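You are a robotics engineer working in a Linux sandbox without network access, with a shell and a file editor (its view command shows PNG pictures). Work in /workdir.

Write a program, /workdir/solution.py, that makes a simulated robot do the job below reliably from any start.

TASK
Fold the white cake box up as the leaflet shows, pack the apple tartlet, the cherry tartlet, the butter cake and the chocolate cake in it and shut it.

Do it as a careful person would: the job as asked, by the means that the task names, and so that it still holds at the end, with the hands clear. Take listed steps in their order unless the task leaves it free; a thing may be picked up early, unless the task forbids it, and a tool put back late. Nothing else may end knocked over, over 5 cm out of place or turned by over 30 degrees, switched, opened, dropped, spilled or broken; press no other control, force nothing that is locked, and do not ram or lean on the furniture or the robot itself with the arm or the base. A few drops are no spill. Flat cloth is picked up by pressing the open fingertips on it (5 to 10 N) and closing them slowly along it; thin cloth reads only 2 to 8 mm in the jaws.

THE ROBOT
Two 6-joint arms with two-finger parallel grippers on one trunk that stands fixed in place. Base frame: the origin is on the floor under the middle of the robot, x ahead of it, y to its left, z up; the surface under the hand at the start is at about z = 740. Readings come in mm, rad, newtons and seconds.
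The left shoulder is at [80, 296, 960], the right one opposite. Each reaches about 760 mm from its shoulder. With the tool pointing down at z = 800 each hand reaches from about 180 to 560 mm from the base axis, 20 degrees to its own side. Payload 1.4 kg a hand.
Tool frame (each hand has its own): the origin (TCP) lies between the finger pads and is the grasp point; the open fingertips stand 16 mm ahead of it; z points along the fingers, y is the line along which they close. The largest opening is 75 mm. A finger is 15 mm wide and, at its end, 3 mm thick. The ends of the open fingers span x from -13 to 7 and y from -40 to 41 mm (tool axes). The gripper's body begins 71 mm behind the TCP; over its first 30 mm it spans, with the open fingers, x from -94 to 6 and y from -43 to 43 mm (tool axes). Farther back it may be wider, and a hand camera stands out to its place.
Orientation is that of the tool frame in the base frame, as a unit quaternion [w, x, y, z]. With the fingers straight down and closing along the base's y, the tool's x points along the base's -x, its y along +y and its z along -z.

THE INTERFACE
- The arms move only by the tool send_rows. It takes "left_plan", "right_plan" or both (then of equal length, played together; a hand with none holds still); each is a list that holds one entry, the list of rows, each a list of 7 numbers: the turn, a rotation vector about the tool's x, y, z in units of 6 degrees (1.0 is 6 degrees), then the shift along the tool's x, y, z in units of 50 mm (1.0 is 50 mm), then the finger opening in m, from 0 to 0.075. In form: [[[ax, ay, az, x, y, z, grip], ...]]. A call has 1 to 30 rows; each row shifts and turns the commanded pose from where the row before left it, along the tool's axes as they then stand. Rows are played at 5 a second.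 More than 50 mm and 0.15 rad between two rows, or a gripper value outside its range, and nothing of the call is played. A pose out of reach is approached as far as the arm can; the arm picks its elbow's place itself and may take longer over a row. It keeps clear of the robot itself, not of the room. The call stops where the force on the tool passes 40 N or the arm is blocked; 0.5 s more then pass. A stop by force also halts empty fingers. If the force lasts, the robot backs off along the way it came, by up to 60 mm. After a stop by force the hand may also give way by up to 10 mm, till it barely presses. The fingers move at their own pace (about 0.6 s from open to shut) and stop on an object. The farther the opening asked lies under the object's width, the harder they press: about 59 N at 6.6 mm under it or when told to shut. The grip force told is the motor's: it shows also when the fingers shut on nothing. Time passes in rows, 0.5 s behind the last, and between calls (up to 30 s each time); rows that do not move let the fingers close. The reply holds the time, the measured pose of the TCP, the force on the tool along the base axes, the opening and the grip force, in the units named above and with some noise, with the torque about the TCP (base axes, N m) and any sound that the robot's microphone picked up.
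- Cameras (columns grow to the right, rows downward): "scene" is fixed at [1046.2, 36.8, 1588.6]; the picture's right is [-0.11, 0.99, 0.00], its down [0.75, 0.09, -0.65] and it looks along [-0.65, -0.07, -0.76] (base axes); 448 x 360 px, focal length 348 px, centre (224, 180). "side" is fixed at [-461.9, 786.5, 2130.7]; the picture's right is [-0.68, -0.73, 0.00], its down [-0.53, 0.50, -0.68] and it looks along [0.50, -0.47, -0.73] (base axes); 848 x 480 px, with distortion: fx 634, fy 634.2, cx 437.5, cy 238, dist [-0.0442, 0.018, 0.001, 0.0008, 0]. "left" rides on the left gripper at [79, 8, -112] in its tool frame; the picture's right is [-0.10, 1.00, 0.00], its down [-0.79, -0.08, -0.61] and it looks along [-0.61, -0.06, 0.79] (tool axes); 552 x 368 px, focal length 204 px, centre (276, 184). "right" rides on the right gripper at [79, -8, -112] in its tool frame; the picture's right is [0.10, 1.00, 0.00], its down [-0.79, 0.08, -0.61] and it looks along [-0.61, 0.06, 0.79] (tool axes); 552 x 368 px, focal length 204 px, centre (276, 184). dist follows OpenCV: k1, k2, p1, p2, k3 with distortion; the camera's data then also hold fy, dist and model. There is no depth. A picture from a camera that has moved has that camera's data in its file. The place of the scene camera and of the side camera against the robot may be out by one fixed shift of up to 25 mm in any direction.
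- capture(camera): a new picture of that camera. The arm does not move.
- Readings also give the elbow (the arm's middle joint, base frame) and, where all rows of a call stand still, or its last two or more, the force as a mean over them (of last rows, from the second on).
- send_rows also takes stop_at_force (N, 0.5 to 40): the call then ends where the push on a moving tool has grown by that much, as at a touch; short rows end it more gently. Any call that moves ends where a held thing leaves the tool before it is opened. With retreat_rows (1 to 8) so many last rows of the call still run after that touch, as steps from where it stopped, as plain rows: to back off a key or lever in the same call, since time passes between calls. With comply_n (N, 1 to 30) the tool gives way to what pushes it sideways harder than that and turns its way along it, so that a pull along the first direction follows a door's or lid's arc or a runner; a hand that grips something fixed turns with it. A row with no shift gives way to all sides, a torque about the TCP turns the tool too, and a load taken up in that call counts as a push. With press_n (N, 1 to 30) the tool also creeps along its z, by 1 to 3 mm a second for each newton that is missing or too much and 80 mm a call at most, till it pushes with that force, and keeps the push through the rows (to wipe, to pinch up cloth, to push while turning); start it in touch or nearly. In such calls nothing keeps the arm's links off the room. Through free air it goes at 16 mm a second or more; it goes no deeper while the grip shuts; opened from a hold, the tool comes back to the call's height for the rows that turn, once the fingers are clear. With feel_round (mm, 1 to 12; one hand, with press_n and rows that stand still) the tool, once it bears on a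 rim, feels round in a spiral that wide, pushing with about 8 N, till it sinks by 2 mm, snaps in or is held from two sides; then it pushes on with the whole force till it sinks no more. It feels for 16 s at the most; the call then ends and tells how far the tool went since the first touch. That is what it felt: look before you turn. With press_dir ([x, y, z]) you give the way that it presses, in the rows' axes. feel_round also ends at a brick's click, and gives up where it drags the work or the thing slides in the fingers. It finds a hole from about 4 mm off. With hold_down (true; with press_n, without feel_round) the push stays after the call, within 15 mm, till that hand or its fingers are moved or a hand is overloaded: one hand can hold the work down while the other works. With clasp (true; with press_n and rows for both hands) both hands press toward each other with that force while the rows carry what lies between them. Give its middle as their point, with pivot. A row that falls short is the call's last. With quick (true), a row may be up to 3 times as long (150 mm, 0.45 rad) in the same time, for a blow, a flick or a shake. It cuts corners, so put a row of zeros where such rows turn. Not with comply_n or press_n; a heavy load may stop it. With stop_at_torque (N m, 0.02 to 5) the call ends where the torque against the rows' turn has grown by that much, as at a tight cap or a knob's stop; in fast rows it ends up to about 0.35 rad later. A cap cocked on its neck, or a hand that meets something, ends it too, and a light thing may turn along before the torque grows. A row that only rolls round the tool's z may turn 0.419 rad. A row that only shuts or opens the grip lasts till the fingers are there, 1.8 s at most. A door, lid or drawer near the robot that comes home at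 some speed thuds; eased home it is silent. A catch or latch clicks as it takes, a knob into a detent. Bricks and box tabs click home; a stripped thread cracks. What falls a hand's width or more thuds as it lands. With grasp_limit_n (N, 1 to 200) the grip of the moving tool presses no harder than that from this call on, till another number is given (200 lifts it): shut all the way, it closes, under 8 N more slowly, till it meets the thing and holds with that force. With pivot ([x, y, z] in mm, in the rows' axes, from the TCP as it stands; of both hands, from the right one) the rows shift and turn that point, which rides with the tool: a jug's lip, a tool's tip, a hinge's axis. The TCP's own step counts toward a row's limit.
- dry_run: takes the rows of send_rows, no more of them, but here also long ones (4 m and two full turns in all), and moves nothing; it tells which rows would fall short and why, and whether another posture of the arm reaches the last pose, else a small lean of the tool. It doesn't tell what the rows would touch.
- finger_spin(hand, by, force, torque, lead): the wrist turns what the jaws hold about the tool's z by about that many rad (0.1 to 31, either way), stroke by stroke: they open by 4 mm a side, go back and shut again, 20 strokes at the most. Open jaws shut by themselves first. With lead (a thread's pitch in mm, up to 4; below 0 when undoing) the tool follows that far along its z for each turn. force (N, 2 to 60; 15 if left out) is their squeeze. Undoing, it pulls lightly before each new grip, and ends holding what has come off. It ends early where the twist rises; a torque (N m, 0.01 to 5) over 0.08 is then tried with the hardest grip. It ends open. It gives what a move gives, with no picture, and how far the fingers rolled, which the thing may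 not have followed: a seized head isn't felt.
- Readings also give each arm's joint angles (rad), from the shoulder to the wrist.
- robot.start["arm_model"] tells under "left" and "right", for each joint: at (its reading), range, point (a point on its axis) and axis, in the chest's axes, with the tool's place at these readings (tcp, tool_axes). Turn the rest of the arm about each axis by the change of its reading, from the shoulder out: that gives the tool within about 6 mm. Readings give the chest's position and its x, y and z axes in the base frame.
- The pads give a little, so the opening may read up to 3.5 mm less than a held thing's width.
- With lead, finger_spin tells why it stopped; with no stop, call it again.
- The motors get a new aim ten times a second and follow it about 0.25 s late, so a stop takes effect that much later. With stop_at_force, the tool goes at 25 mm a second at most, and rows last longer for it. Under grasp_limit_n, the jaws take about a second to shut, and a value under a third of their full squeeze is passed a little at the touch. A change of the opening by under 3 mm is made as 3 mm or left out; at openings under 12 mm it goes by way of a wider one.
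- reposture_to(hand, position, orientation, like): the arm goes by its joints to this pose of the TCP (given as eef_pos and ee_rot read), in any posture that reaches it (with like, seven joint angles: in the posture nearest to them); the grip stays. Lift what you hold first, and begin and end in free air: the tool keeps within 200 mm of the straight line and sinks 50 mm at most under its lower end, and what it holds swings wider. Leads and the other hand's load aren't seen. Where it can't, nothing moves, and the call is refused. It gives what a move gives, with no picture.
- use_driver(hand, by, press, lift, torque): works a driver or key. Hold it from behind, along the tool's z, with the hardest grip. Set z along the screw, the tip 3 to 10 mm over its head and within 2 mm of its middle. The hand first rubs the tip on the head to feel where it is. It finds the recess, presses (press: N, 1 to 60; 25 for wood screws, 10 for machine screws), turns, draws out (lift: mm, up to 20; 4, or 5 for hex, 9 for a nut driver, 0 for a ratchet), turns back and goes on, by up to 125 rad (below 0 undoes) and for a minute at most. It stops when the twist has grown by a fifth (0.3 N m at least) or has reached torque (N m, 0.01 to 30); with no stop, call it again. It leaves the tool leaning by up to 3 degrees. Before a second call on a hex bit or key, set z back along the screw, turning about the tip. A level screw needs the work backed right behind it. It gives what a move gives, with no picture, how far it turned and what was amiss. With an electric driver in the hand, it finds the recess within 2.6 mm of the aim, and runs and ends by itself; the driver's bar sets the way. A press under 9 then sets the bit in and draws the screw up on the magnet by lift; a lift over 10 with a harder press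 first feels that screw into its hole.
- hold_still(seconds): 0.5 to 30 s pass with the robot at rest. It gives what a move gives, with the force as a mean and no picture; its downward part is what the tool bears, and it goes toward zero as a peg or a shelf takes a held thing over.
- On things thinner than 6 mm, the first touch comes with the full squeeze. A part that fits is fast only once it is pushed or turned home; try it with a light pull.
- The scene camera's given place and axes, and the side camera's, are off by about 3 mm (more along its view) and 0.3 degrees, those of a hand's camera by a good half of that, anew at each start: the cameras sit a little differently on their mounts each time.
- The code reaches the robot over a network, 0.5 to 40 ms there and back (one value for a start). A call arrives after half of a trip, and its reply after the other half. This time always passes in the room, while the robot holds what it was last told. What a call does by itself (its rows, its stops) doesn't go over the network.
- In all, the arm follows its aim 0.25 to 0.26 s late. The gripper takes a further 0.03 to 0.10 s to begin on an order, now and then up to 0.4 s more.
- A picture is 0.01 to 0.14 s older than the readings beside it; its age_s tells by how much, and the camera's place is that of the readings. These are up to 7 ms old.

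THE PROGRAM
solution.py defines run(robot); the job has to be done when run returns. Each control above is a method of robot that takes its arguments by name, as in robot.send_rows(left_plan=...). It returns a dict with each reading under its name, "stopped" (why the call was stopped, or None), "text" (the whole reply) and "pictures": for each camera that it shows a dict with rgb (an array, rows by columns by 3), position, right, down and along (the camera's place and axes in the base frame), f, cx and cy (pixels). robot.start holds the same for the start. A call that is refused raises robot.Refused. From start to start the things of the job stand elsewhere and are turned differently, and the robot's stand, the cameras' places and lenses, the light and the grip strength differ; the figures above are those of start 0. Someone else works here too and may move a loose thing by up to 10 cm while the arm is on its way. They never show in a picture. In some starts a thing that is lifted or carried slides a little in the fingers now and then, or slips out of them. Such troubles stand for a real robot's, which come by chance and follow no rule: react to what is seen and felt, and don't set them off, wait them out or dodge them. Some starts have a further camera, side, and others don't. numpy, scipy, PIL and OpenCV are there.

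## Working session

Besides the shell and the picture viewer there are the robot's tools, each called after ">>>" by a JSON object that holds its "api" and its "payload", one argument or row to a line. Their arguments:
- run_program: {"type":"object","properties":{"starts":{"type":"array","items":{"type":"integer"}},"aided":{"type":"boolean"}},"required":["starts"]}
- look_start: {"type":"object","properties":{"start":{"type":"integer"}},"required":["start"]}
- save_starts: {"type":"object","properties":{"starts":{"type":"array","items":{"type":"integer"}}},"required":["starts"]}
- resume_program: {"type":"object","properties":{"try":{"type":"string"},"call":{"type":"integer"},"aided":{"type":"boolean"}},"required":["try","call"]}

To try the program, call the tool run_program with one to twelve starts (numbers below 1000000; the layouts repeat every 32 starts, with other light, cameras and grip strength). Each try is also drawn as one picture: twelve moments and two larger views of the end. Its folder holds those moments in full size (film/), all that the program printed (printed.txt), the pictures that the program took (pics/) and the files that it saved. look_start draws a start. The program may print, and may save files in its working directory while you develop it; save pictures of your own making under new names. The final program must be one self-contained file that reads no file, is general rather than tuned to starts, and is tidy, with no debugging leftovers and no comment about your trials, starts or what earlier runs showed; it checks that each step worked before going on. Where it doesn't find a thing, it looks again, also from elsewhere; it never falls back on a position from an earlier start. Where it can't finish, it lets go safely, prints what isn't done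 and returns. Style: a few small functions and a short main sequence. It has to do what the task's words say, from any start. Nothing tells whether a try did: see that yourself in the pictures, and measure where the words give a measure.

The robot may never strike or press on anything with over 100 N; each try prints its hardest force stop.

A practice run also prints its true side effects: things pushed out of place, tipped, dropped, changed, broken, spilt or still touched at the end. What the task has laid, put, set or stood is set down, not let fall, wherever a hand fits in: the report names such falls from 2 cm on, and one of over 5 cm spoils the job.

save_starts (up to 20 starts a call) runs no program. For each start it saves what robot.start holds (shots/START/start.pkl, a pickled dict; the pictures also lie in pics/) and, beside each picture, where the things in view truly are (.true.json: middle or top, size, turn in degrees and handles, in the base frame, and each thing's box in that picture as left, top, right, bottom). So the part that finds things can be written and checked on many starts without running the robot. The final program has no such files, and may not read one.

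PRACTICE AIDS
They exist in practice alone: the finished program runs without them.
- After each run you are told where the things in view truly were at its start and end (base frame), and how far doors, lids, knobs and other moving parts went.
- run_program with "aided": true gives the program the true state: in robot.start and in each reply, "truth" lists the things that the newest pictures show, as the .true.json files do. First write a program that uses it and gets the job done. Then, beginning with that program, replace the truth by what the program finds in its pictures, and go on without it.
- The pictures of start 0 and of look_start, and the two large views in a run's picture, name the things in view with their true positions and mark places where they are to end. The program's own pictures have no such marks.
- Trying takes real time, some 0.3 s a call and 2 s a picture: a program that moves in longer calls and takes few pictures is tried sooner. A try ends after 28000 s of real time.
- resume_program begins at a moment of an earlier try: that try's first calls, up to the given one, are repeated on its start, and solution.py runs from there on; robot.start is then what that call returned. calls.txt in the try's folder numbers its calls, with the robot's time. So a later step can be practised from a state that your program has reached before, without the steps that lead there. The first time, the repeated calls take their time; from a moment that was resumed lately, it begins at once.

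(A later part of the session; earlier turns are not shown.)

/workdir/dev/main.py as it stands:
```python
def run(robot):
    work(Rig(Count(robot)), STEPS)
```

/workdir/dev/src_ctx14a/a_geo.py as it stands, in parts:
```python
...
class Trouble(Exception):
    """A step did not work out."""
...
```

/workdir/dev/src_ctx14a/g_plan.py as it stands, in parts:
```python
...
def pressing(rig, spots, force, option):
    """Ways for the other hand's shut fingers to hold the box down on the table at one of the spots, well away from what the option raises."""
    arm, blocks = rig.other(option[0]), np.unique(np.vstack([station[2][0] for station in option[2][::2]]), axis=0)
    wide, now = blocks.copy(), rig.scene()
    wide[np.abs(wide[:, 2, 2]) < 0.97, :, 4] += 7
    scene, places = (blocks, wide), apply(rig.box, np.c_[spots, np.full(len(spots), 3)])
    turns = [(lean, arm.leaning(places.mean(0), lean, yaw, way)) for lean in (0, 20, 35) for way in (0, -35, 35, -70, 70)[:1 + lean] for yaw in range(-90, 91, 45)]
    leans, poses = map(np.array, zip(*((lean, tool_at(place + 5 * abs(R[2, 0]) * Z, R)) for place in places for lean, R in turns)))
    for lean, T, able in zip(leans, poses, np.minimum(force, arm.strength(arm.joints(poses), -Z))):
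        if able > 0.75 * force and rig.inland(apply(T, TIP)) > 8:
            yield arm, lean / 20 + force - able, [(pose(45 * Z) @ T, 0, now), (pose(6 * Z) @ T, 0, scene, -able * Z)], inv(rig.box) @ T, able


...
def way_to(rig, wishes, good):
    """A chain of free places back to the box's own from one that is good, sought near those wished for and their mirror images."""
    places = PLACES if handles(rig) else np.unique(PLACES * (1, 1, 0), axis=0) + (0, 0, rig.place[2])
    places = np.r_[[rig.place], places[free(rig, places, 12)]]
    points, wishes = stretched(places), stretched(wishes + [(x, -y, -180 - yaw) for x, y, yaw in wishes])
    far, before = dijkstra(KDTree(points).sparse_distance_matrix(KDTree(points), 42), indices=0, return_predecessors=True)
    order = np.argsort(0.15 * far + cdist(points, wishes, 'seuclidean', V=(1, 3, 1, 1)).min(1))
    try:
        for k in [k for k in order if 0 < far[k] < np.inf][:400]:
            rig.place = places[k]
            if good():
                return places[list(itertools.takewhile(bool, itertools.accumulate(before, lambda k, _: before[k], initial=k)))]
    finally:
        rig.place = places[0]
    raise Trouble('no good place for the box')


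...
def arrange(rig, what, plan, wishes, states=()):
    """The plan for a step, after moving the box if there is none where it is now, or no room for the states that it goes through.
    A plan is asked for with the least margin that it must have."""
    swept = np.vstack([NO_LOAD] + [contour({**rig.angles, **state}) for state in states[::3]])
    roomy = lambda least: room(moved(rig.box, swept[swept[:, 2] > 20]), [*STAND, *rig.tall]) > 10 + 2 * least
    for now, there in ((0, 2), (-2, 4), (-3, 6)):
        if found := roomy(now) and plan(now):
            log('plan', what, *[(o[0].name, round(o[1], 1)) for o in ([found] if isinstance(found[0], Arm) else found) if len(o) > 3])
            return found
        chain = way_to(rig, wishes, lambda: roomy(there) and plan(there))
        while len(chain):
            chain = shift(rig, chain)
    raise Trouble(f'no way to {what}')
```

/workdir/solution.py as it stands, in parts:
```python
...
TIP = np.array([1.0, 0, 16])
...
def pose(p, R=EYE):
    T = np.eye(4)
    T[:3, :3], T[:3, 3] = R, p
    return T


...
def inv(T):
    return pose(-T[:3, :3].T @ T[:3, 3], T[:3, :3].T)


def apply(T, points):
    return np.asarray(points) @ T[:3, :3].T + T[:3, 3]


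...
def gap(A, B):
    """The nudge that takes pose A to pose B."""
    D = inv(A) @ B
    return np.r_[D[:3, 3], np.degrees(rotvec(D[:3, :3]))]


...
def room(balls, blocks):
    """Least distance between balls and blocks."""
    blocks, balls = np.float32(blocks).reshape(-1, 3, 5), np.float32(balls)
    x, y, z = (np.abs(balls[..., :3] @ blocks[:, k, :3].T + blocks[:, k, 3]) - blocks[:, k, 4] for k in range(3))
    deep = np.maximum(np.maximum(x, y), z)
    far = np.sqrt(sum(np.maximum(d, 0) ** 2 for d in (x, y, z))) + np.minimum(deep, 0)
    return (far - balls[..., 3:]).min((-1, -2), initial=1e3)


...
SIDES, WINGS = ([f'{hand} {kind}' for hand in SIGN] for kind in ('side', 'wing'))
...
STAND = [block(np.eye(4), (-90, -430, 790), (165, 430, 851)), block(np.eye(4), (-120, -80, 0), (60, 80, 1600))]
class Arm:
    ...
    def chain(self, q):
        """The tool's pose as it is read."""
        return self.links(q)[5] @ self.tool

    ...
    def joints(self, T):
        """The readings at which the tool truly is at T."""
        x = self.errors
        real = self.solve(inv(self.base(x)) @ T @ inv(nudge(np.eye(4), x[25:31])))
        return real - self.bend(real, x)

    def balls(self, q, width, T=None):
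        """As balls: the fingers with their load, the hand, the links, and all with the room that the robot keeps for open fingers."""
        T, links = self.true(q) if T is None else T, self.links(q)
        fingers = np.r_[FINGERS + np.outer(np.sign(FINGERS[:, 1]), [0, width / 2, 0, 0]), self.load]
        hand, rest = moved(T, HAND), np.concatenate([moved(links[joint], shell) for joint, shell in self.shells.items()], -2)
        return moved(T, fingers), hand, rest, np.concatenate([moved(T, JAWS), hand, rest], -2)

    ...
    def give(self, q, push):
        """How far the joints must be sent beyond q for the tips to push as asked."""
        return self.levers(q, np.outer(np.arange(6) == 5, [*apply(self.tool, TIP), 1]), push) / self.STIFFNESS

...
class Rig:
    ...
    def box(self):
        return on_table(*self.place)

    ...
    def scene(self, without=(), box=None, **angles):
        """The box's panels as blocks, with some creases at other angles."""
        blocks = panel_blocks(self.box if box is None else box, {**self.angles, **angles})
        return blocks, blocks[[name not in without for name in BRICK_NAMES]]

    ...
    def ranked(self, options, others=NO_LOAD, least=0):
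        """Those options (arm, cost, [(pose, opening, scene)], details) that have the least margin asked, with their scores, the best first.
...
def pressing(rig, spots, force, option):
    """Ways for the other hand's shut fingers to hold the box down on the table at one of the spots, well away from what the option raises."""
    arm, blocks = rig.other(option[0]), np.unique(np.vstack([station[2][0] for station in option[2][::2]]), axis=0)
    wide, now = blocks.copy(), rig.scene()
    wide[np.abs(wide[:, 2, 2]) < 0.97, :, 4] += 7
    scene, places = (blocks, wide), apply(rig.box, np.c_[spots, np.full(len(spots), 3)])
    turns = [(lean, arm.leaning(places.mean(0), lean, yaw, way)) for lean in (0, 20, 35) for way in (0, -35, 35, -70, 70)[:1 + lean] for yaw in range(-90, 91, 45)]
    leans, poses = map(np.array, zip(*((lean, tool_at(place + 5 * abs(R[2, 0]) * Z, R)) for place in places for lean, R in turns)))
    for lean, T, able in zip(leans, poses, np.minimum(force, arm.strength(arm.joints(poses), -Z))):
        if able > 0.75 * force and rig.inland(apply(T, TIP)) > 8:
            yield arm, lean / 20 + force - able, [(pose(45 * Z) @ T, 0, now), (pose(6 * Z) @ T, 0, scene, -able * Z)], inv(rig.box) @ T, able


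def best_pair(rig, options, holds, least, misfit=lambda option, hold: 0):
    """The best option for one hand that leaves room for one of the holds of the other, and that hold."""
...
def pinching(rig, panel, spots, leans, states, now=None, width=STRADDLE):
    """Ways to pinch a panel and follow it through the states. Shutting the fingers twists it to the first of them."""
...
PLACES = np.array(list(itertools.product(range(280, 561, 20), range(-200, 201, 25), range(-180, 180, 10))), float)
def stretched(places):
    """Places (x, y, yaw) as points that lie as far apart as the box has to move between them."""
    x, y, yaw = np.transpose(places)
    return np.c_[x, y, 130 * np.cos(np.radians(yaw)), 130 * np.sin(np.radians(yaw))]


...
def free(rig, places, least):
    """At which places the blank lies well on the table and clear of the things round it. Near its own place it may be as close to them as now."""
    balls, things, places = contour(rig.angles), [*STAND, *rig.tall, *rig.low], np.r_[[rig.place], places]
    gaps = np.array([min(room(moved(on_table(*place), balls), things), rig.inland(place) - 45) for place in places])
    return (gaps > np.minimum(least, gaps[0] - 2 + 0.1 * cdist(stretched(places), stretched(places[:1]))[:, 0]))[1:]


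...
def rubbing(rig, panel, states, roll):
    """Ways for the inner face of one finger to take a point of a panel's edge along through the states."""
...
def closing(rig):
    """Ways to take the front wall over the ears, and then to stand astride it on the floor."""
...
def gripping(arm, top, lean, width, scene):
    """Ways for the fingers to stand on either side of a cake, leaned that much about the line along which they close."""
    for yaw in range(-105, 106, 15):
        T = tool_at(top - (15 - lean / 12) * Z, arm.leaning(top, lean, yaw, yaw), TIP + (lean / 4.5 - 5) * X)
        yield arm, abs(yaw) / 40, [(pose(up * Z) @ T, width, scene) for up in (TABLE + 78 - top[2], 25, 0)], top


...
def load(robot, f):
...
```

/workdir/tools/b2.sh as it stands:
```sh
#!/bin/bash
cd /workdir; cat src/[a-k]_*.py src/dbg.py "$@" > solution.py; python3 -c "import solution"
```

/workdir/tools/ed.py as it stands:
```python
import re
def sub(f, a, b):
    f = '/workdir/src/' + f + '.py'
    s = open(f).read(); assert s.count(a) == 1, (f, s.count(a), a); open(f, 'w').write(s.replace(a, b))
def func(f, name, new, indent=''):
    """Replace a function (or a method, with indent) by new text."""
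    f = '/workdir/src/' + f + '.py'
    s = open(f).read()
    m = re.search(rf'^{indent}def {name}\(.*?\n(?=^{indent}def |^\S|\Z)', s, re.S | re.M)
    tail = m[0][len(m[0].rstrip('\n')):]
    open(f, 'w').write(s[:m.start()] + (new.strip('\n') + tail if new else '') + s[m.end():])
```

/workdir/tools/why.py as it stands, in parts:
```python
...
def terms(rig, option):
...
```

```bash
cd /workdir && cat > /tmp/t.py <<'E'
import os; os.environ['OMP_NUM_THREADS'] = os.environ['OPENBLAS_NUM_THREADS'] = '1'
import sys; sys.path.insert(0,'/workdir'); sys.path.insert(0,'/workdir/tools')
from solution import *
from why import terms
import time
rig = load(None, '058_start416/270')
p0 = rig.place.copy()
places = np.r_[[rig.place], PLACES[free(rig, PLACES, 12)]]
points = stretched(places)
far, before = dijkstra(KDTree(points).sparse_distance_matrix(KDTree(points), 42), indices=0, return_predecessors=True)
R = places[np.isfinite(far)]
def sides(option):
    for side in SIDES:
        for arm, cost, stations, *rest in pinching(rig, side, [(116, y) for y in (20, 40, 55)], range(-50, 51, 10), [rig.angles]):
            yield arm, cost, stations[:-1] + [(*stations[-1], -10 * Z)], *rest
t=time.time()
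for place in R[::8]:
    rig.place = np.array(place, float)
    ok = [least for least in (0, 4, 8) if best_pair(rig, closing(rig), sides, least)]
    if ok:
        o, h = best_pair(rig, closing(rig), sides, ok[-1])
        print(rig.place, ok, o[0].name, o[1], o[4][:3,3].round(), h[3], h[4][:3,3].round(), h[4][:3,2].round(1))
print(time.time()-t, len(R[::8]))
E
python3 /tmp/t.py | tail -50
```

```text
[481.3  76.2 -79.9] [0, 4, 8] right 3.75 [ 48. -70.  21.] left side [-132.   41.    0.] [1. 0. 0.]
[440. 100. -80.] [0, 4] right 7.5 [ 52. -70.  20.] left side [-132.   24.    0.] [ 1.  -0.2  0. ]
[ 440.  150. -110.] [0] left 3.75 [-48. -70.  21.] right side [132.  53.   0.] [-1.   0.2  0. ]
[ 440.  175. -100.] [0, 4] left 7.5 [-52. -70.  20.] right side [131.  15.   0.] [-0.9  0.3  0. ]
[460. 100. -90.] [0, 4, 8] right 3.75 [ 48. -70.  21.] left side [-132.   41.    0.] [1. 0. 0.]
[ 460.  150. -110.] [0, 4] right 7.5 [ 52. -70.  20.] left side [-132.   38.    0.] [1.  0.2 0. ]
[ 460.  175. -110.] [0, 4] right 7.5 [ 52. -70.  20.] left side [-132.   38.    0.] [1.  0.2 0. ]
[480. 100. -80.] [0, 4, 8] right 3.75 [ 48. -70.  21.] left side [-132.   41.    0.] [1. 0. 0.]
[ 480.  150. -100.] [0, 4, 8] right 7.5 [ 52. -70.  20.] left side [-132.   38.    0.] [1.  0.2 0. ]
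[480. 175. -90.] [0, 4, 8] right 7.5 [ 52. -70.  20.] left side [-132.   41.    0.] [1. 0. 0.]
[500. 100. -80.] [0, 4, 8] right 3.75 [ 48. -70.  21.] left side [-132.   41.    0.] [1. 0. 0.]
[ 500.  150. -110.] [0, 4, 8] right 7.5 [ 52. -70.  20.] left side [-131.   50.    0.] [0.9 0.3 0. ]
[ 500.  175. -110.] [0] right 7.5 [ 52. -70.  20.] left side [-129.   10.    0.] [0.8 0.6 0. ]
[500. 200. -70.] [0, 4] left 7.5 [-52. -70.  20.] right side [129.  10.   0.] [-0.8  0.6  0. ]
[520. 125. -90.] [0, 4, 8] right 7.5 [ 52. -70.  20.] left side [-132.   38.    0.] [1.  0.2 0. ]
[ 520.  150. -100.] [0, 4, 8] right 7.5 [ 52. -70.  20.] left side [-132.   38.    0.] [1.  0.2 0. ]
[520. 175. -90.] [0, 4, 8] right 7.5 [ 52. -70.  20.] left side [-132.   38.    0.] [1.  0.2 0. ]
[520. 200. -60.] [0, 4] left 7.5 [-52. -70.  20.] right side [127.  28.   0.] [-0.6  0.8  0. ]
[540. 100. -50.] [0, 4] left 7.5 [-52. -70.  20.] right side [129.  10.   0.] [-0.8  0.6  0. ]
[540. 125. -50.] [0, 4] left 7.5 [-52. -70.  20.] right side [127.  28.   0.] [-0.6  0.8  0. ]
72.77427744865417 53
```

```bash
cd /workdir && cat > /tmp/t.py <<'E'
import os; os.environ['OMP_NUM_THREADS'] = os.environ['OPENBLAS_NUM_THREADS'] = '1'
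import sys; sys.path.insert(0,'/workdir'); sys.path.insert(0,'/workdir/tools')
import solution, inspect as I
from solution import *
from why import terms
import time
rig = load(None, '058_start416/270')
src = I.getsource(pressing).replace("for lean in (0, 20, 35) for way in (0, -35, 35, -70, 70)[:1 + lean] for yaw in range(-90, 91, 45)", sys.argv[1])
exec(src)
places = np.r_[[rig.place], PLACES[free(rig, PLACES, 12)]]
points = stretched(places)
far, before = dijkstra(KDTree(points).sparse_distance_matrix(KDTree(points), 42), indices=0, return_predecessors=True)
R = places[np.isfinite(far)]
spots = list(itertools.product((-40, -20, 0, 20, 40), (20, 42)))
holds = functools.partial(pressing, rig, spots, 17)
misfit = lambda *pair: abs(np.subtract(*(apply(way[2][-1][0], TIP) for way in pair)) @ rig.box[:3, :3] @ X) / 6
t=time.time()
for place in R[::8]:
    rig.place = np.array(place, float)
    ok = list(itertools.takewhile(lambda least: best_pair(rig, closing(rig), holds, least, misfit), (-3, 0, 4, 8)))
    if ok:
        o, h = best_pair(rig, closing(rig), holds, ok[-1], misfit)
        print(rig.place, ok, o[0].name, o[1], o[4][:3,3].round(), apply(h[3], TIP).round(), h[3][:3,2].round(1), h[3][:3,0].round(1), round(h[4]))
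print(time.time()-t, len(R[::8]))
E
python3 /tmp/t.py "for lean in (0, 20, 35, 48) for way in (0, -35, 35, -70, 70)[:1 + lean] for yaw in range(-90, 91, 45)" > /tmp/o1 & python3 /tmp/t.py "for lean in (0, 20, 35, 45) for way in (0, -35, 35, -70, 70, -90, 90)[:1 + lean] for yaw in range(-135, 136, 27)" > /tmp/o2; wait; tail -n 25 /tmp/o1 /tmp/o2
```

```text
==> /tmp/o1 <==
[ 440.  150. -110.] [-3] left 7.5 [-52. -70.  20.] [40. 42.  6.] [-0.6 -0.1 -0.8] [ 0.8  0.3 -0.6] 16
[ 460.  175. -110.] [-3] left 0.0 [ -1. -70.  20.] [40. 42.  6.] [-0.6 -0.1 -0.8] [ 0.8  0.3 -0.6] 15
27.14239501953125 53

==> /tmp/o2 <==
[481.3  76.2 -79.9] [-3, 0, 4] right 7.5 [ 52. -70.  20.] [-20.  20.   6.] [ 0.7 -0.2 -0.7] [-0.6  0.4 -0.7] 17
[420. 150. -70.] [-3] right 7.5 [ 52. -70.  20.] [-40.  20.   6.] [ 0.4 -0.4 -0.8] [-0.7  0.4 -0.6] 17
[420. 175. -70.] [-3] right 7.5 [ 52. -70.  20.] [-40.  20.   6.] [ 0.5 -0.3 -0.8] [-0.7  0.4 -0.6] 17
[440. 100. -80.] [-3, 0, 4] right 7.5 [ 52. -70.  20.] [-20.  20.   6.] [ 0.7 -0.2 -0.7] [-0.6  0.4 -0.7] 17
[460. 100. -90.] [-3, 0, 4] left 7.5 [-52. -70.  20.] [20. 20.  6.] [-0.7 -0.3 -0.7] [ 0.6  0.4 -0.7] 17
[480. 100. -80.] [-3, 0] right 7.5 [ 52. -70.  20.] [-20.  20.   6.] [ 0.7 -0.2 -0.7] [-0.6  0.3 -0.7] 17
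[500. 100. -80.] [-3, 0] right 7.5 [ 52. -70.  20.] [-20.  20.   6.] [ 0.7 -0.2 -0.7] [-0.6  0.3 -0.7] 17
[520. 125. -90.] [-3] right 7.5 [ 52. -70.  20.] [-20.  20.   6.] [ 0.7  0.  -0.7] [-0.7  0.2 -0.7] 17
52.88656210899353 53
```

```bash
cd /workdir && python3 /tmp/t.py "for lean in (0, 20, 35, 45) for way in (0, -35, 35, -70, 70)[:1 + lean] for yaw in range(-90, 91, 30)" > /tmp/o1 & python3 /tmp/t.py "for lean, way in [(0, 0), *itertools.product((20, 35), (0, -35, 35, -70, 70)), *itertools.product((44,), (-50, 50, -75, 75))] for yaw in range(-90, 91, 45 if lean < 40 else 15)" > /tmp/o2; wait; tail -n 25 /tmp/o1 /tmp/o2
```

```text
==> /tmp/o1 <==
25.776962995529175 53

==> /tmp/o2 <==
[481.3  76.2 -79.9] [-3, 0, 4] right 7.5 [ 52. -70.  20.] [-20.  20.   6.] [ 0.6 -0.2 -0.7] [-0.6  0.5 -0.7] 17
[420. 150. -70.] [-3] right 7.5 [ 52. -70.  20.] [-20.  42.   6.] [ 0.7  0.  -0.7] [-0.7  0.4 -0.6] 16
[420. 175. -70.] [-3] right 7.5 [ 52. -70.  20.] [-20.  42.   6.] [ 0.7  0.  -0.7] [-0.7  0.4 -0.6] 16
[440. 100. -80.] [-3, 0, 4] right 7.5 [ 52. -70.  20.] [-20.  20.   6.] [ 0.7 -0.2 -0.7] [-0.6  0.5 -0.7] 17
[ 440.  150. -110.] [-3, 0] left 7.5 [-52. -70.  20.] [20. 20.  6.] [-0.6 -0.3 -0.7] [ 0.6  0.5 -0.7] 15
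[ 440.  175. -100.] [-3, 0] left 7.5 [-52. -70.  20.] [20. 20.  6.] [-0.7 -0.2 -0.7] [ 0.6  0.4 -0.7] 15
[460. 100. -90.] [-3, 0] right 7.5 [ 52. -70.  20.] [-20.  20.   6.] [ 0.7 -0.1 -0.7] [-0.6  0.4 -0.7] 17
[ 460.  175. -110.] [-3] left 0.0 [ -1. -70.  20.] [40. 42.  6.] [-0.6 -0.1 -0.8] [ 0.8  0.3 -0.6] 15
[480. 100. -80.] [-3, 0] right 7.5 [ 52. -70.  20.] [-20.  20.   6.] [ 0.7 -0.2 -0.7] [-0.6  0.5 -0.7] 17
[480. 175. -90.] [-3] right 7.5 [ 52. -70.  20.] [-20.  20.   6.] [ 0.7 -0.  -0.7] [-0.7  0.3 -0.7] 17
[500. 100. -80.] [-3, 0] right 7.5 [ 52. -70.  20.] [-20.  20.   6.] [ 0.7 -0.2 -0.7] [-0.6  0.5 -0.7] 17
[520. 125. -90.] [-3] right 7.5 [ 52. -70.  20.] [-20.  20.   6.] [ 0.7 -0.1 -0.7] [-0.7  0.3 -0.7] 17
45.37678146362305 53
```

```bash
cd /workdir && python3 - <<'E'
import sys; sys.path.insert(0,'/workdir/tools')
from ed import *
sub('g_plan', "for lean in (0, 20, 35) for way in (0, -35, 35, -70, 70)[:1 + lean] for yaw in range(-90, 91, 45)]", "for lean, step in ((0, 45), (20, 45), (35, 45), (44, 15))\n             for way in (0, -35, 35, -75, 75)[:1 + lean] for yaw in range(-90, 91, step)]")
sub('g_plan', "yield arm, lean / 20 + force - able,", "yield arm, np.interp(lean, (0, 35, 44), (0, 1.75, 6)) + force - able,")
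sub('g_plan', "    raise Trouble('no good place for the box')\n", "    return []\n")
sub('g_plan', '"""A chain of free places back to the box\'s own from one that is good, sought near those wished for and their mirror images."""', '"""A chain of free places back to the box\'s own from one that is good, if there is one near those wished for or their mirror images."""')
sub('g_plan', "((0, 2), (-2, 4), (-3, 6))", "((0, 2), (-2, 4), (-3, 0), (-4, -2), (-6, -2))")
E
tools/b2.sh dev/main.py; grep -h -B2 -E "^(STOP|SHORT)" runs/058_start*/log.txt | tools/F 260 | cut -c1-260
```

```text
 50 edge off [-0.2 -4.2 1 ] [-0.7 0.1 0.1] F [9.2 -1 3.6] w 45.1 3.9 | [374 154 741 -110 0.] rs=10.4
 52 top off [-1.2 -3.2 -11.5] [-0.9 -0.1 0.1] F [6.9 -0.3 1.6] w 45.0 1.6 | [379 168 789 -110 33.] bac=9.7 fro=3.6 ls=33.0 rs=46.0
SHORT row 1 (row 1: the arm would meet the other arm; short by 3.0 mm
--
 180 pinched off [0.6 1.9 1.1] [0.4 0.1 -0.1] F [1.7 -0.4 -0.3] w 2.1 59.9 | [401 13 742 -116 0.] rfe=71.8 rs=84.2
 182 bent off [1.2 2.6 1.4] [0.2 -0.3 0.2] F [0.3 0.6 -0.2] w 2.1 60.1 | [401 13 742 -116 0.] rbe=-10.8 rfe=155.1 rs=84.5
STOP stopped in row 4 (left hand): the arm was blocked (hand on something outside); the commanded pose is now the measured one
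--
 cakes [('appl', array([-38., 31., 12.]), 0), ('cher', array([31., -30., 12.]), 0), ('butt', array([38., 34., 12.]), 0), ('choc', array([238., 187., 17.]), 0)]
plan pack left [317 -273 766.] [-35 -28 21.] lean 42.0
SHORT row 20 (row 20: the arm would meet the other arm; short by 15.0 mm
--
 cake off [-4.5 -4.5 0 ]
SHORT row 12 (row 12: the arm would meet the robot's body; short by 4.0 mm
TROUBLE an arm was stopped
SHORT row 6 (row 6: the arm would meet the robot's body; short by 5.0 mm
--
plan pack right [316 -273 766.] [-35 -28 21.] lean 35.0
 cake off [-4.5 -3 0 ]
SHORT row 12 (row 12: the arm would meet the robot's body; short by 5.0 mm
TROUBLE an arm was stopped
SHORT row 6 (row 6: the arm would meet the robot's body; short by 7.0 mm
--
 look85 155 155 225 [-0.5 0.3 1.3 -0.3 0.3 -0.2] rs:13~1/14 
 look88 186 191 261 [-1.4 0.3 -1.2 -0.2 0 -0 ] 
SHORT row 5 (row 5: the arm would meet the robot's body; short by 11.0 mm
--
 look349 107 123 138 [-1.3 1.6 -0.7 -0 0.1 0 ] 
 felt -1.9
STOP stopped in row 6 (right hand): the force on the tool passed its limit at 40 N (the readings are from after the stop); the commanded pose is now the measured one
```

```bash
cd /workdir && tools/V 058_start696 340 380 250 | head -20; echo; tools/V 058_start453 510 680 200 | grep -v -E "^ *(look|[0-9]+ (round|lifted|left|set|over))" | head -50; tools/V 058_start453 131 186 200 | head -30
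```

```text
plan bend the right wing ('right', 8.5) ('left', (5.9))
 look346 116 117 134 [-0.9 0.6 1.7 -0 0 0.1] rw:14~1/14 
 look349 107 123 138 [-1.3 1.6 -0.7 -0 0.1 0 ] 
 felt -1.9
STOP stopped in row 6 (right hand): the force on the tool passed its limit at 40 N (the readings are from after the stop); the commanded pose is now the measured one
TROUBLE an arm was stopped
 look359 176 200 349 [2.5 0.9 0.3 -0.1 -0.5 0.2] rw:15~3/0 
 look361 180 182 184 [-1.3 0.4 0.2 -0 0.3 -0.1] rw:14~1/14 
 look365 178 200 333 [-2.4 0.4 0.7 0.1 0.6 -0.6] rw:16~3/0 
 look367 179 179 179 [-0.5 0.2 -0.5 0 -0.2 -0.1] rw:14~1/0 
survey [342.5 -3.7 -89 ] [343 0 742 -87 0.] low 2 tall 2
STEP bend right wing 819.0
plan bend the right wing ('right', 4.8) ('left', (2.8))
 look372 167 181 334 [0.3 0.4 -1.4 0.1 -0.1 -0.1] 
 look375 113 126 150 [-1.9 1.2 -1.5 -0.1 -0.2 0.2] 
 felt -1.7
 378 edge off [-0.9 -0.1 2.8] [-0.3 0.4 -0 ] F [5.1 0.8 2.5] w 45.5 2.0 | [343 0 742 -87 0.] lbe=91.4 lfe=89.6 ls=89.2 lw=7.4 rbe=88.8 rs=89.2 rw=14.1
 at 56.0 force 4.3 lag 0.9
 at 88.0 force 4.8 lag -0.8
 at 112.0 force 4.3 lag -0.3

cakes seen (0.57, array([443., 281.])) (0.55, array([461., 365.])) (0.86, array([317., -273.])) (0.6, array([398., -261.]))
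plan pack the cakes
plan pack left [443 281 766.] [-35 31 21.] lean 20.0
 cake off [0 -3 0.]
 cake off [1.5 1.5 0 ]
 felt top -2.8
 527 gripped off [1.2 -1.7 -1.2] [-0.1 -0.4 0.3] F [1.5 -0.1 1.3] w 44.9 3.9 | [385 19 741 -140 0.] fro=89.4 inn=89.3 lbe=89.1 lfe=89.6 ls=89.3 rfe=89.6 rw=94.8 top=89.8
 cakes [('appl', array([-38., 31., 12.]), 0), ('cher', array([-286., -200., 17.]), 0), ('butt', array([165., 232., 17.]), 0), ('choc', array([238., 187., 17.]), 0)]
plan pack left [461 365 766.] [35 -28 21.] lean 0.0
 cake off [-4.5 1.5 0 ]
 cake off [1.5 0 0 ]
 felt top -3.3
 544 gripped off [-2.2 1 0.5] [0.4 0.2 -0.4] F [0.4 -0.7 1.8] w 45.4 4.1 | [385 19 741 -140 0.] fla=61.5 fro=89.4 inn=89.3 lfe=89.6 ls=89.3 rbe=91.6 rw=94.8 top=89.8
 cakes [('appl', array([-38., 31., 12.]), 0), ('cher', array([31., -30., 12.]), 0), ('butt', array([165., 232., 17.]), 0), ('choc', array([238., 187., 17.]), 0)]
plan pack right [398 -261 766.] [35 31 21.] lean 28.0
 cake off [-3 1.5 0 ]
 cake off [3 0 0.]
 felt top -2.7
 562 gripped off [-4.4 5.2 2.5] [0.2 0.8 -0.5] F [0.8 0.3 -0.1] w 43.7 4.0 | [385 19 741 -140 0.] bac=38.3 fla=61.5 lfe=89.6 lw=88.5 lid=6.4 rbe=91.6 rs=89.3 rw=94.8
 cakes [('appl', array([-38., 31., 12.]), 0), ('cher', array([31., -30., 12.]), 0), ('butt', array([38., 34., 12.]), 0), ('choc', array([238., 187., 17.]), 0)]
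plan pack left [317 -273 766.] [-35 -28 21.] lean 42.0
SHORT row 20 (row 20: the arm would meet the other arm; short by 15.0 mm
TROUBLE the left arm was stopped on its way
survey [374.6 -13.7 -165.6] [383 -19 741 -167 0.] low 2 tall 4
STEP pack cakes 1314.0
cakes seen (0.76, array([346., -56.])) (0.65, array([417., -35.])) (0.6, array([336., 7.])) (0.88, array([317., -272.]))
plan pack the cakes
plan pack right [317 -272 766.] [-35 -28 21.] lean 35.0
 cake off [-4.5 -4.5 0 ]
SHORT row 12 (row 12: the arm would meet the robot's body; short by 4.0 mm
TROUBLE an arm was stopped
SHORT row 6 (row 6: the arm would meet the robot's body; short by 5.0 mm
survey [375 -14.6 -166 ] [383 -19 741 -167 0.] low 2 tall 4
STEP pack cakes 1389.9
cakes seen (0.78, array([347., -54.])) (0.54, array([417., -33.])) (0.62, array([335., 9.])) (0.88, array([316., -273.]))
plan pack the cakes
plan pack right [316 -273 766.] [-35 -28 21.] lean 35.0
 cake off [-4.5 -3 0 ]
SHORT row 12 (row 12: the arm would meet the robot's body; short by 5.0 mm
TROUBLE an arm was stopped
SHORT row 6 (row 6: the arm would meet the robot's body; short by 7.0 mm
survey [375.3 -13.7 -165.7] [383 -19 741 -167 0.] low 2 tall 4
STEP pack cakes 1468.8
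cakes seen (0.75, array([347., -54.])) (0.54, array([417., -35.])) (0.59, array([335., 9.])) (0.9, array([316., -271.]))
plan pack the cakes
plan pack right [316 -271 766.] [-35 -28 21.] lean 42.0
 cake off [-3 -10.5 0 ]
 cake off [4.5 6 0 ]
 felt top -3.1
 665 gripped off [-2.3 0.7 -1.9] [0.1 -0.1 0.2] F [0.3 0.1 1.4] w 43.5 3.6 | [383 -18 741 -166 0.] bac=30.6 fla=61.6 lbe=89.1 lw=88.5 lid=4.2 rbe=91.6 rs=89.3 rw=90.9
plan fold the right front ear ('left', (31.8)) ('right', (3.6))
 look133 119 129 158 [-1.4 -0.5 -0.3 -0.4 -0.4 -0.1] ls:87~1/82 
TROUBLE no free way for the left arm
 look139 231 239 305 [-3 1 1.8 -0.1 0 -0.2] ls:87~1/82 rfe:-11~8/-11 
 look141 157 158 218 [-0.3 -0.2 -1 -0.1 0.3 -0.1] ls:87~1/82 rfe:-11~8/0 
 look145 174 223 298 [-1.2 2 2.1 0.1 0.6 -0.5] ls:87~1/82 rfe:-13~1/-11 
 look148 207 207 212 [0.4 -0 0.1 -0 -0.4 0.4] ls:87~1/82 
survey [389.8 19.9 -115.2] [401 14 742 -116 0.] low 2 tall 4
STEP tuck right front ear 349.1
plan fold the right front ear ('left', (31.8)) ('right', (3.5))
 look152 122 129 154 [-0.2 -0.5 -1.6 -0.3 -0.1 0.1] ls:87~1/82 
 look156 116 138 237 [1.2 -0.7 0.3 0.1 0 -0 ] 
 159 pinched off [2 3.9 -1 ] [0.4 -0.1 0 ] F [1.2 0.5 0.8] w 2.1 59.5 | [401 13 742 -115 0.] rfe=37.4 rs=84.2
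 161 bent off [2.4 1.9 -1.9] [-0 -0.2 0.2] F [-0.3 -0.6 -2.1] w 2.1 59.4 | [401 13 742 -115 0.] bac=-1.7 rfe=105.6 rs=84.0
 167 folded off [1.5 0.5 -2.2] [-0.3 -0.1 -0.3] F [1 -0.1 -0.2] w 34.0 0.1 | [401 13 742 -115 0.] rfe=61.0 rs=84.4
 look168 111 133 191 [1.3 -1.1 0.5 0.1 -0.6 0.4] 
TROUBLE only 62.4
STEP tuck right front ear 386.9
plan fold the right front ear ('right', (1.2)) ('left', (3.4))
 look174 65 88 130 [7.4 -1.1 -1.7 0.1 0.4 0 ] ls:86~1/82 
 look177 111 120 251 [-3.1 0.1 0.2 -0 -0 -0.2] 
 180 pinched off [0.6 1.9 1.1] [0.4 0.1 -0.1] F [1.7 -0.4 -0.3] w 2.1 59.9 | [401 13 742 -116 0.] rfe=71.8 rs=84.2
 182 bent off [1.2 2.6 1.4] [0.2 -0.3 0.2] F [0.3 0.6 -0.2] w 2.1 60.1 | [401 13 742 -116 0.] rbe=-10.8 rfe=155.1 rs=84.5
STOP stopped in row 4 (left hand): the arm was blocked (hand on something outside); the commanded pose is now the measured one
TROUBLE an arm was stopped
 look197 231 232 347 [-10.4 5.4 8 -0.1 -0.4 0.2] ls:87~1/82 rfe:95~8/91 lfe:-0~2/-1 lbe:-0~2/-1 
 look199 157 157 209 [-0.6 0.1 -0.5 -0 0.2 -0.1] ls:87~1/82 rfe:95~8/0 
 look203 185 212 283 [1.8 -0.7 -0.2 -0.2 0.1 0 ] ls:84~1/82 rfe:95~8/91 lfe:-2~4/-1 lbe:0~5/-1 
 look205 89 93 111 [0.9 0.1 -0 -0 0 -0.1] rfe:95~8/91 lfe:-2~4/-1 lbe:-3~1/-1 
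survey [376.5 15.6 -114.4] [386 13 742 -115 0.] low 2 tall 4
```

```bash
cd /workdir && grep -E "cakes seen|plan move|survey" runs/058_start629/log.txt | tail -22 | tools/F 300 | sed 's/array//g' | cut -c1-330; grep -E "^ *35[0-3]" runs/058_start696/calls.txt | cut -c1-200; ls runs/058_start629/cake* | head -12 | tr '\n' ' '
```

```text
cakes seen (0.36, ([485., 30.])) (0.6, ([432., -340.])) (0.83, ([465., -265.]))
cakes seen (0.36, ([485., 30.])) (0.6, ([432., -340.])) (0.83, ([465., -265.])) (0.68, ([443., -346.])) (0.84, ([468., -267.]))
cakes seen (0.36, ([485., 30.])) (0.6, ([432., -340.])) (0.83, ([465., -265.])) (0.68, ([443., -346.])) (0.84, ([468., -267.])) (0.7, ([437., -337.])) (0.84, ([467., -262.])) (0.56, ([637., 418.])) (0.59, ([434., -339.])) (0.75, ([466., -262.])) (0.6
survey [394.4 0.9 -39.5] [393 3 741 -39 0.] low 1 tall 3
cakes seen (0.69, ([433., -342.])) (0.85, ([465., -264.]))
cakes seen (0.69, ([433., -342.])) (0.85, ([465., -264.])) (0.68, ([435., -342.])) (0.86, ([468., -266.]))
cakes seen (0.69, ([433., -342.])) (0.85, ([465., -264.])) (0.68, ([435., -342.])) (0.86, ([468., -266.])) (0.7, ([436., -338.])) (0.86, ([468., -261.])) (0.59, ([634., 414.])) (0.61, ([434., -339.])) (0.74, ([466., -262.])) (0.68, ([439., -336.]))
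survey [394.9 0.5 -39.8] [393 3 741 -39 0.] low 2 tall 3
cakes seen (0.71, ([432., -342.])) (0.86, ([465., -264.]))
cakes seen (0.71, ([432., -342.])) (0.86, ([465., -264.])) (0.68, ([435., -342.])) (0.81, ([467., -264.]))
cakes seen (0.71, ([432., -342.])) (0.86, ([465., -264.])) (0.68, ([435., -342.])) (0.81, ([467., -264.])) (0.67, ([434., -339.])) (0.85, ([465., -263.])) (0.62, ([634., 416.])) (0.67, ([432., -340.])) (0.77, ([466., -262.])) (0.7, ([438., -336.]))
survey [395.5 0.3 -39.8] [393 3 741 -39 0.] low 1 tall 3
cakes seen (0.69, ([433., -342.])) (0.84, ([465., -264.]))
cakes seen (0.69, ([433., -342.])) (0.84, ([465., -264.])) (0.68, ([436., -343.])) (0.84, ([466., -265.]))
cakes seen (0.69, ([433., -342.])) (0.84, ([465., -264.])) (0.68, ([436., -343.])) (0.84, ([466., -265.])) (0.67, ([433., -337.])) (0.84, ([465., -262.])) (0.41, ([640., 404.])) (0.66, ([432., -339.])) (0.75, ([464., -262.])) (0.66, ([438., -334.]))
survey [395.2 -0.4 -39.6] [393 3 741 -39 0.] low 1 tall 3
cakes seen (0.67, ([431., -342.])) (0.85, ([464., -265.]))
cakes seen (0.67, ([431., -342.])) (0.85, ([464., -265.])) (0.64, ([434., -345.])) (0.84, ([467., -268.]))
cakes seen (0.67, ([431., -342.])) (0.85, ([464., -265.])) (0.64, ([434., -345.])) (0.84, ([467., -268.])) (0.66, ([433., -340.])) (0.84, ([464., -264.])) (0.57, ([628., 416.])) (0.55, ([550., 436.])) (0.63, ([432., -338.])) (0.77, ([466., -261.])) (
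cakes seen (0.57, ([400., -39.])) (0.65, ([439., 3.])) (0.63, ([351., 5.])) (0.6, ([385., 47.])) (0.39, ([400., -352.]))
plan move [396 0 -40.] [460 0 0.]
survey [461.9 1.7 0.2] [461 5 741 1 0.] low 2 tall 3
350 774.2 s send_rows
351 775.9 s send_rows
352 777.6 s send_rows
353 779.3 s send_rows
runs/058_start629/cake425.pkl runs/058_start629/cake427.pkl runs/058_start629/cake430.pkl runs/058_start629/cake433.pkl runs/058_start629/cake435.pkl runs/058_start629/cake437.pkl runs/058_start629/cake440.pkl runs/058_start629/cake442.pkl runs/058_start629/cake445.pkl runs/058_start629/cake448.pkl runs/058_start629/cake467.pkl runs/058_start629/cake471.pkl 
```

```bash
cd /workdir && cat > /tmp/t.py <<'E'
import sys; sys.path.insert(0,'/workdir')
from solution import *
import glob
fs = sorted(glob.glob('/workdir/runs/058_start629/views*.pkl')); print(fs)
d = pickle.load(open(fs[1], 'rb')); ims = [v[0]['rgb'] for v in d['views']]
rig = load(None, '058_start629/422'); print([(-b[:, 3] @ b[:, :2]).round() for b in rig.low], rig.table.tolist())
c = [pickle.load(open(f'/workdir/runs/058_start629/cake{n}.pkl','rb')) for n in (440, 442)]
print([x['top'] for x in c], [x['pose'][:3,3] for x in c])
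ims = ims[:4] + [x['pic']['rgb'] for x in c]
cv2.imwrite('/workdir/view/b.png', cv2.resize(np.vstack([np.hstack(ims[:3]), np.hstack(ims[3:6])]), None, fx=.7, fy=.7)[..., ::-1])
E
python3 /tmp/t.py; python3 tools/chartv.py 058_start629 $(ls runs/058_start629/views*.pkl | sed -n 2p | grep -o '[0-9]*.pkl' | cut -c1-3)
```

```text
['/workdir/runs/058_start629/views026.pkl', '/workdir/runs/058_start629/views422.pkl', '/workdir/runs/058_start629/views464.pkl', '/workdir/runs/058_start629/views518.pkl', '/workdir/runs/058_start629/views565.pkl', '/workdir/runs/058_start629/views613.pkl', '/workdir/runs/058_start629/views796.pkl']
[array([ 453., -306.])] [[712.0, -600.0], [724.0, -596.0], [968.0, -144.0], [972.0, -132.0], [984.0, 112.0], [1000.0, 464.0], [1008.0, 720.0], [1008.0, 756.0], [232.0, 756.0], [216.0, 740.0], [216.0, 700.0], [228.0, 144.0], [252.0, -540.0], [256.0, -588.0], [304.0, -592.0], [532.0, -600.0]]
[array([350., 330., 766.]), array([550., 330., 766.])] [array([321.6, 381.7, 980.1]), array([482.2, 381.4, 973.8])]
```

View /workdir/view/a.png

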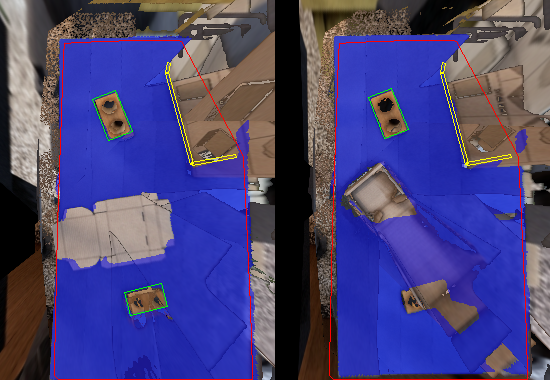

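View /workdir/view/b.png

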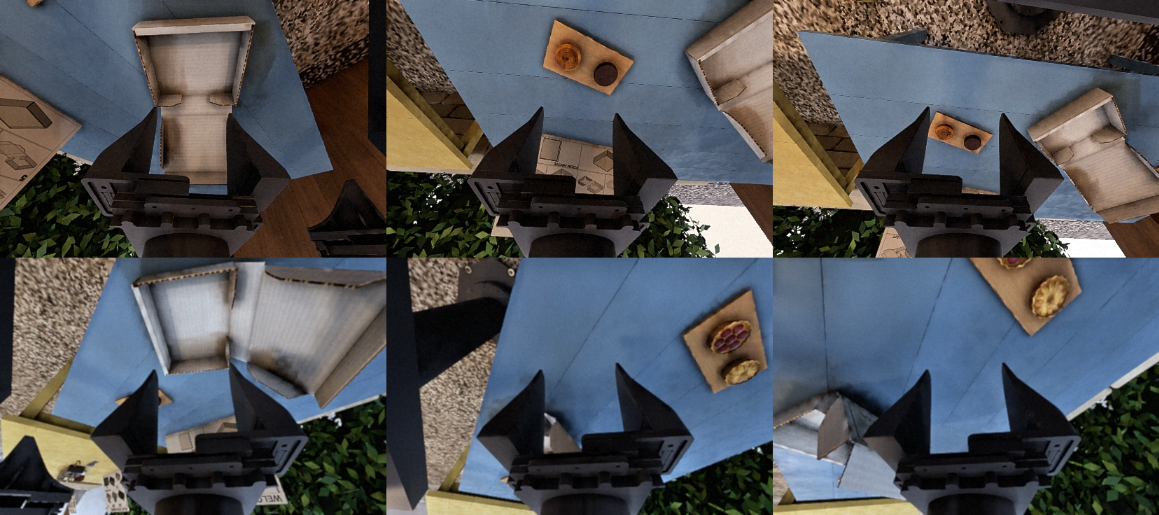

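```bash
cd /workdir && cat > /tmp/t.py <<'E'
import sys; sys.path.insert(0,'/workdir'); sys.path.insert(0,'/workdir/tools')
from solution import *
from why import terms
def cond(arm, q):
    J = np.array([arm.give(q, e) * arm.STIFFNESS for e in EYE]).T
    T0 = arm.chain(q); W = np.array([T0[:3,:3] @ np.radians(gap(T0, arm.chain(q + 1e-4 * e))[3:]) / 1e-4 for e in np.eye(6)])
    F = np.linalg.inv(np.c_[J, W])[:3]
    return np.abs(F) @ (arm.FRICTION * arm.STIFFNESS)
rig = load(None, '058_start696/340'); panel = 'right wing'; now = rig.angles[panel]
bends = np.r_[np.arange(now, 40, 2.5), np.arange(156, max(40, now), -4)[::-1]]
for s, o in rig.ranked(rubbing(rig, panel, [{panel: a} for a in bends], 25))[:6]:
    q = o[0].joints(o[2][2][0]); print(round(s,1), o[0].name, o[1], np.degrees(q).round(), cond(o[0], q), terms(rig, o))
rig = load(None, '058_start527/081'); panel = 'right side'; now = rig.angles[panel]
bends = np.r_[np.arange(now, 40, 2.5), np.arange(156, max(40, now), -4)[::-1]]
for s, o in rig.ranked(rubbing(rig, panel, [{panel: a} for a in bends], 25))[:4]:
    arm = o[0]; q = arm.joints(o[2][1][0]); print(round(s,1), o[0].name, o[1], terms(rig, o), [room(arm.balls(q + arm.give(q, -f * Z), 0)[3], STAND).round() for f in (0, 3, 5)])
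rig = load(None, '058_start453/589'); arm = rig.arms[0]
for s, o in rig.ranked(gripping(arm, np.array([312.5,-276.5,766]), 35, 75, rig.scene(['floor'])))[:3]:
    q = arm.joints(pose(-3*Z) @ o[2][-1][0]); print(round(s,1), o[1], terms(rig, o), [room(arm.balls(q + arm.give(q, -f * Z), 0)[3], STAND).round() for f in (0, 4, 6, 7)])
E
python3 /tmp/t.py | sed 's/np.float32//g'; grep -A1 "SAVED 081" runs/058_start527/log.txt
```

```text
12.9 right 4.75 [16. 52. 83. 20. 69. 16.] [8.3 2.7 2.6] [('hull-things', (17.7, 0)), ('fing-table', (26.3, 2)), ('fing-lid', (39.7, 5))]
7.9 right 8.5 [ 18.  43. 105.  -8.  76.  22.] [6.6 2.7 2.9] [('hull-right side', (16.4, 5)), ('hull-right back ear', (20.2, 5)), ('fing-table', (26.9, 2))]
7.2 right 7.5 [ 18.  45. 101.  -6.  76.  21.] [6.8 2.7 2.8] [('hull-right back ear', (14.7, 5)), ('hull-right side', (16.4, 5)), ('fing-table', (26.9, 2))]
4.2 right 9.5 [17. 48. 94. -2. 76. 21.] [7.3 2.7 2.7] [('hull-right back ear', (13.7, 5)), ('hull-right side', (17.0, 5)), ('fing-table', (26.9, 2))]
0.4 right 3.75 [16. 55. 77. 23. 69. 15.] [9.  2.8 2.5] [('hull-things', (4.1, 0)), ('fing-table', (26.3, 2)), ('fing-things', (34.6, 1))]
-11.5 right 11.5 [ 21.  40. 118. -29.  84.  25.] [5.8 2.8 3.3] [('hull-right side', (0.0, 2)), ('hull-right back ear', (11.8, 5)), ('hull-table', (22.4, 1))]
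-5.0 right 5.75 [('fing-things', (0.7, 1)), ('stand', (1.5, 1)), ('hull-things', (6.5, 1))] [(11.0), (6.0), (2.0)]
-5.0 left 5.75 [('fing-things', (0.7, 1)), ('stand', (1.5, 1)), ('hull-things', (6.5, 1))] [(12.0), (11.0), (10.0)]
SAVED 081 at call 81
plan bend the right side ('right', 5.8) ('left', np.float64(3.4))
```

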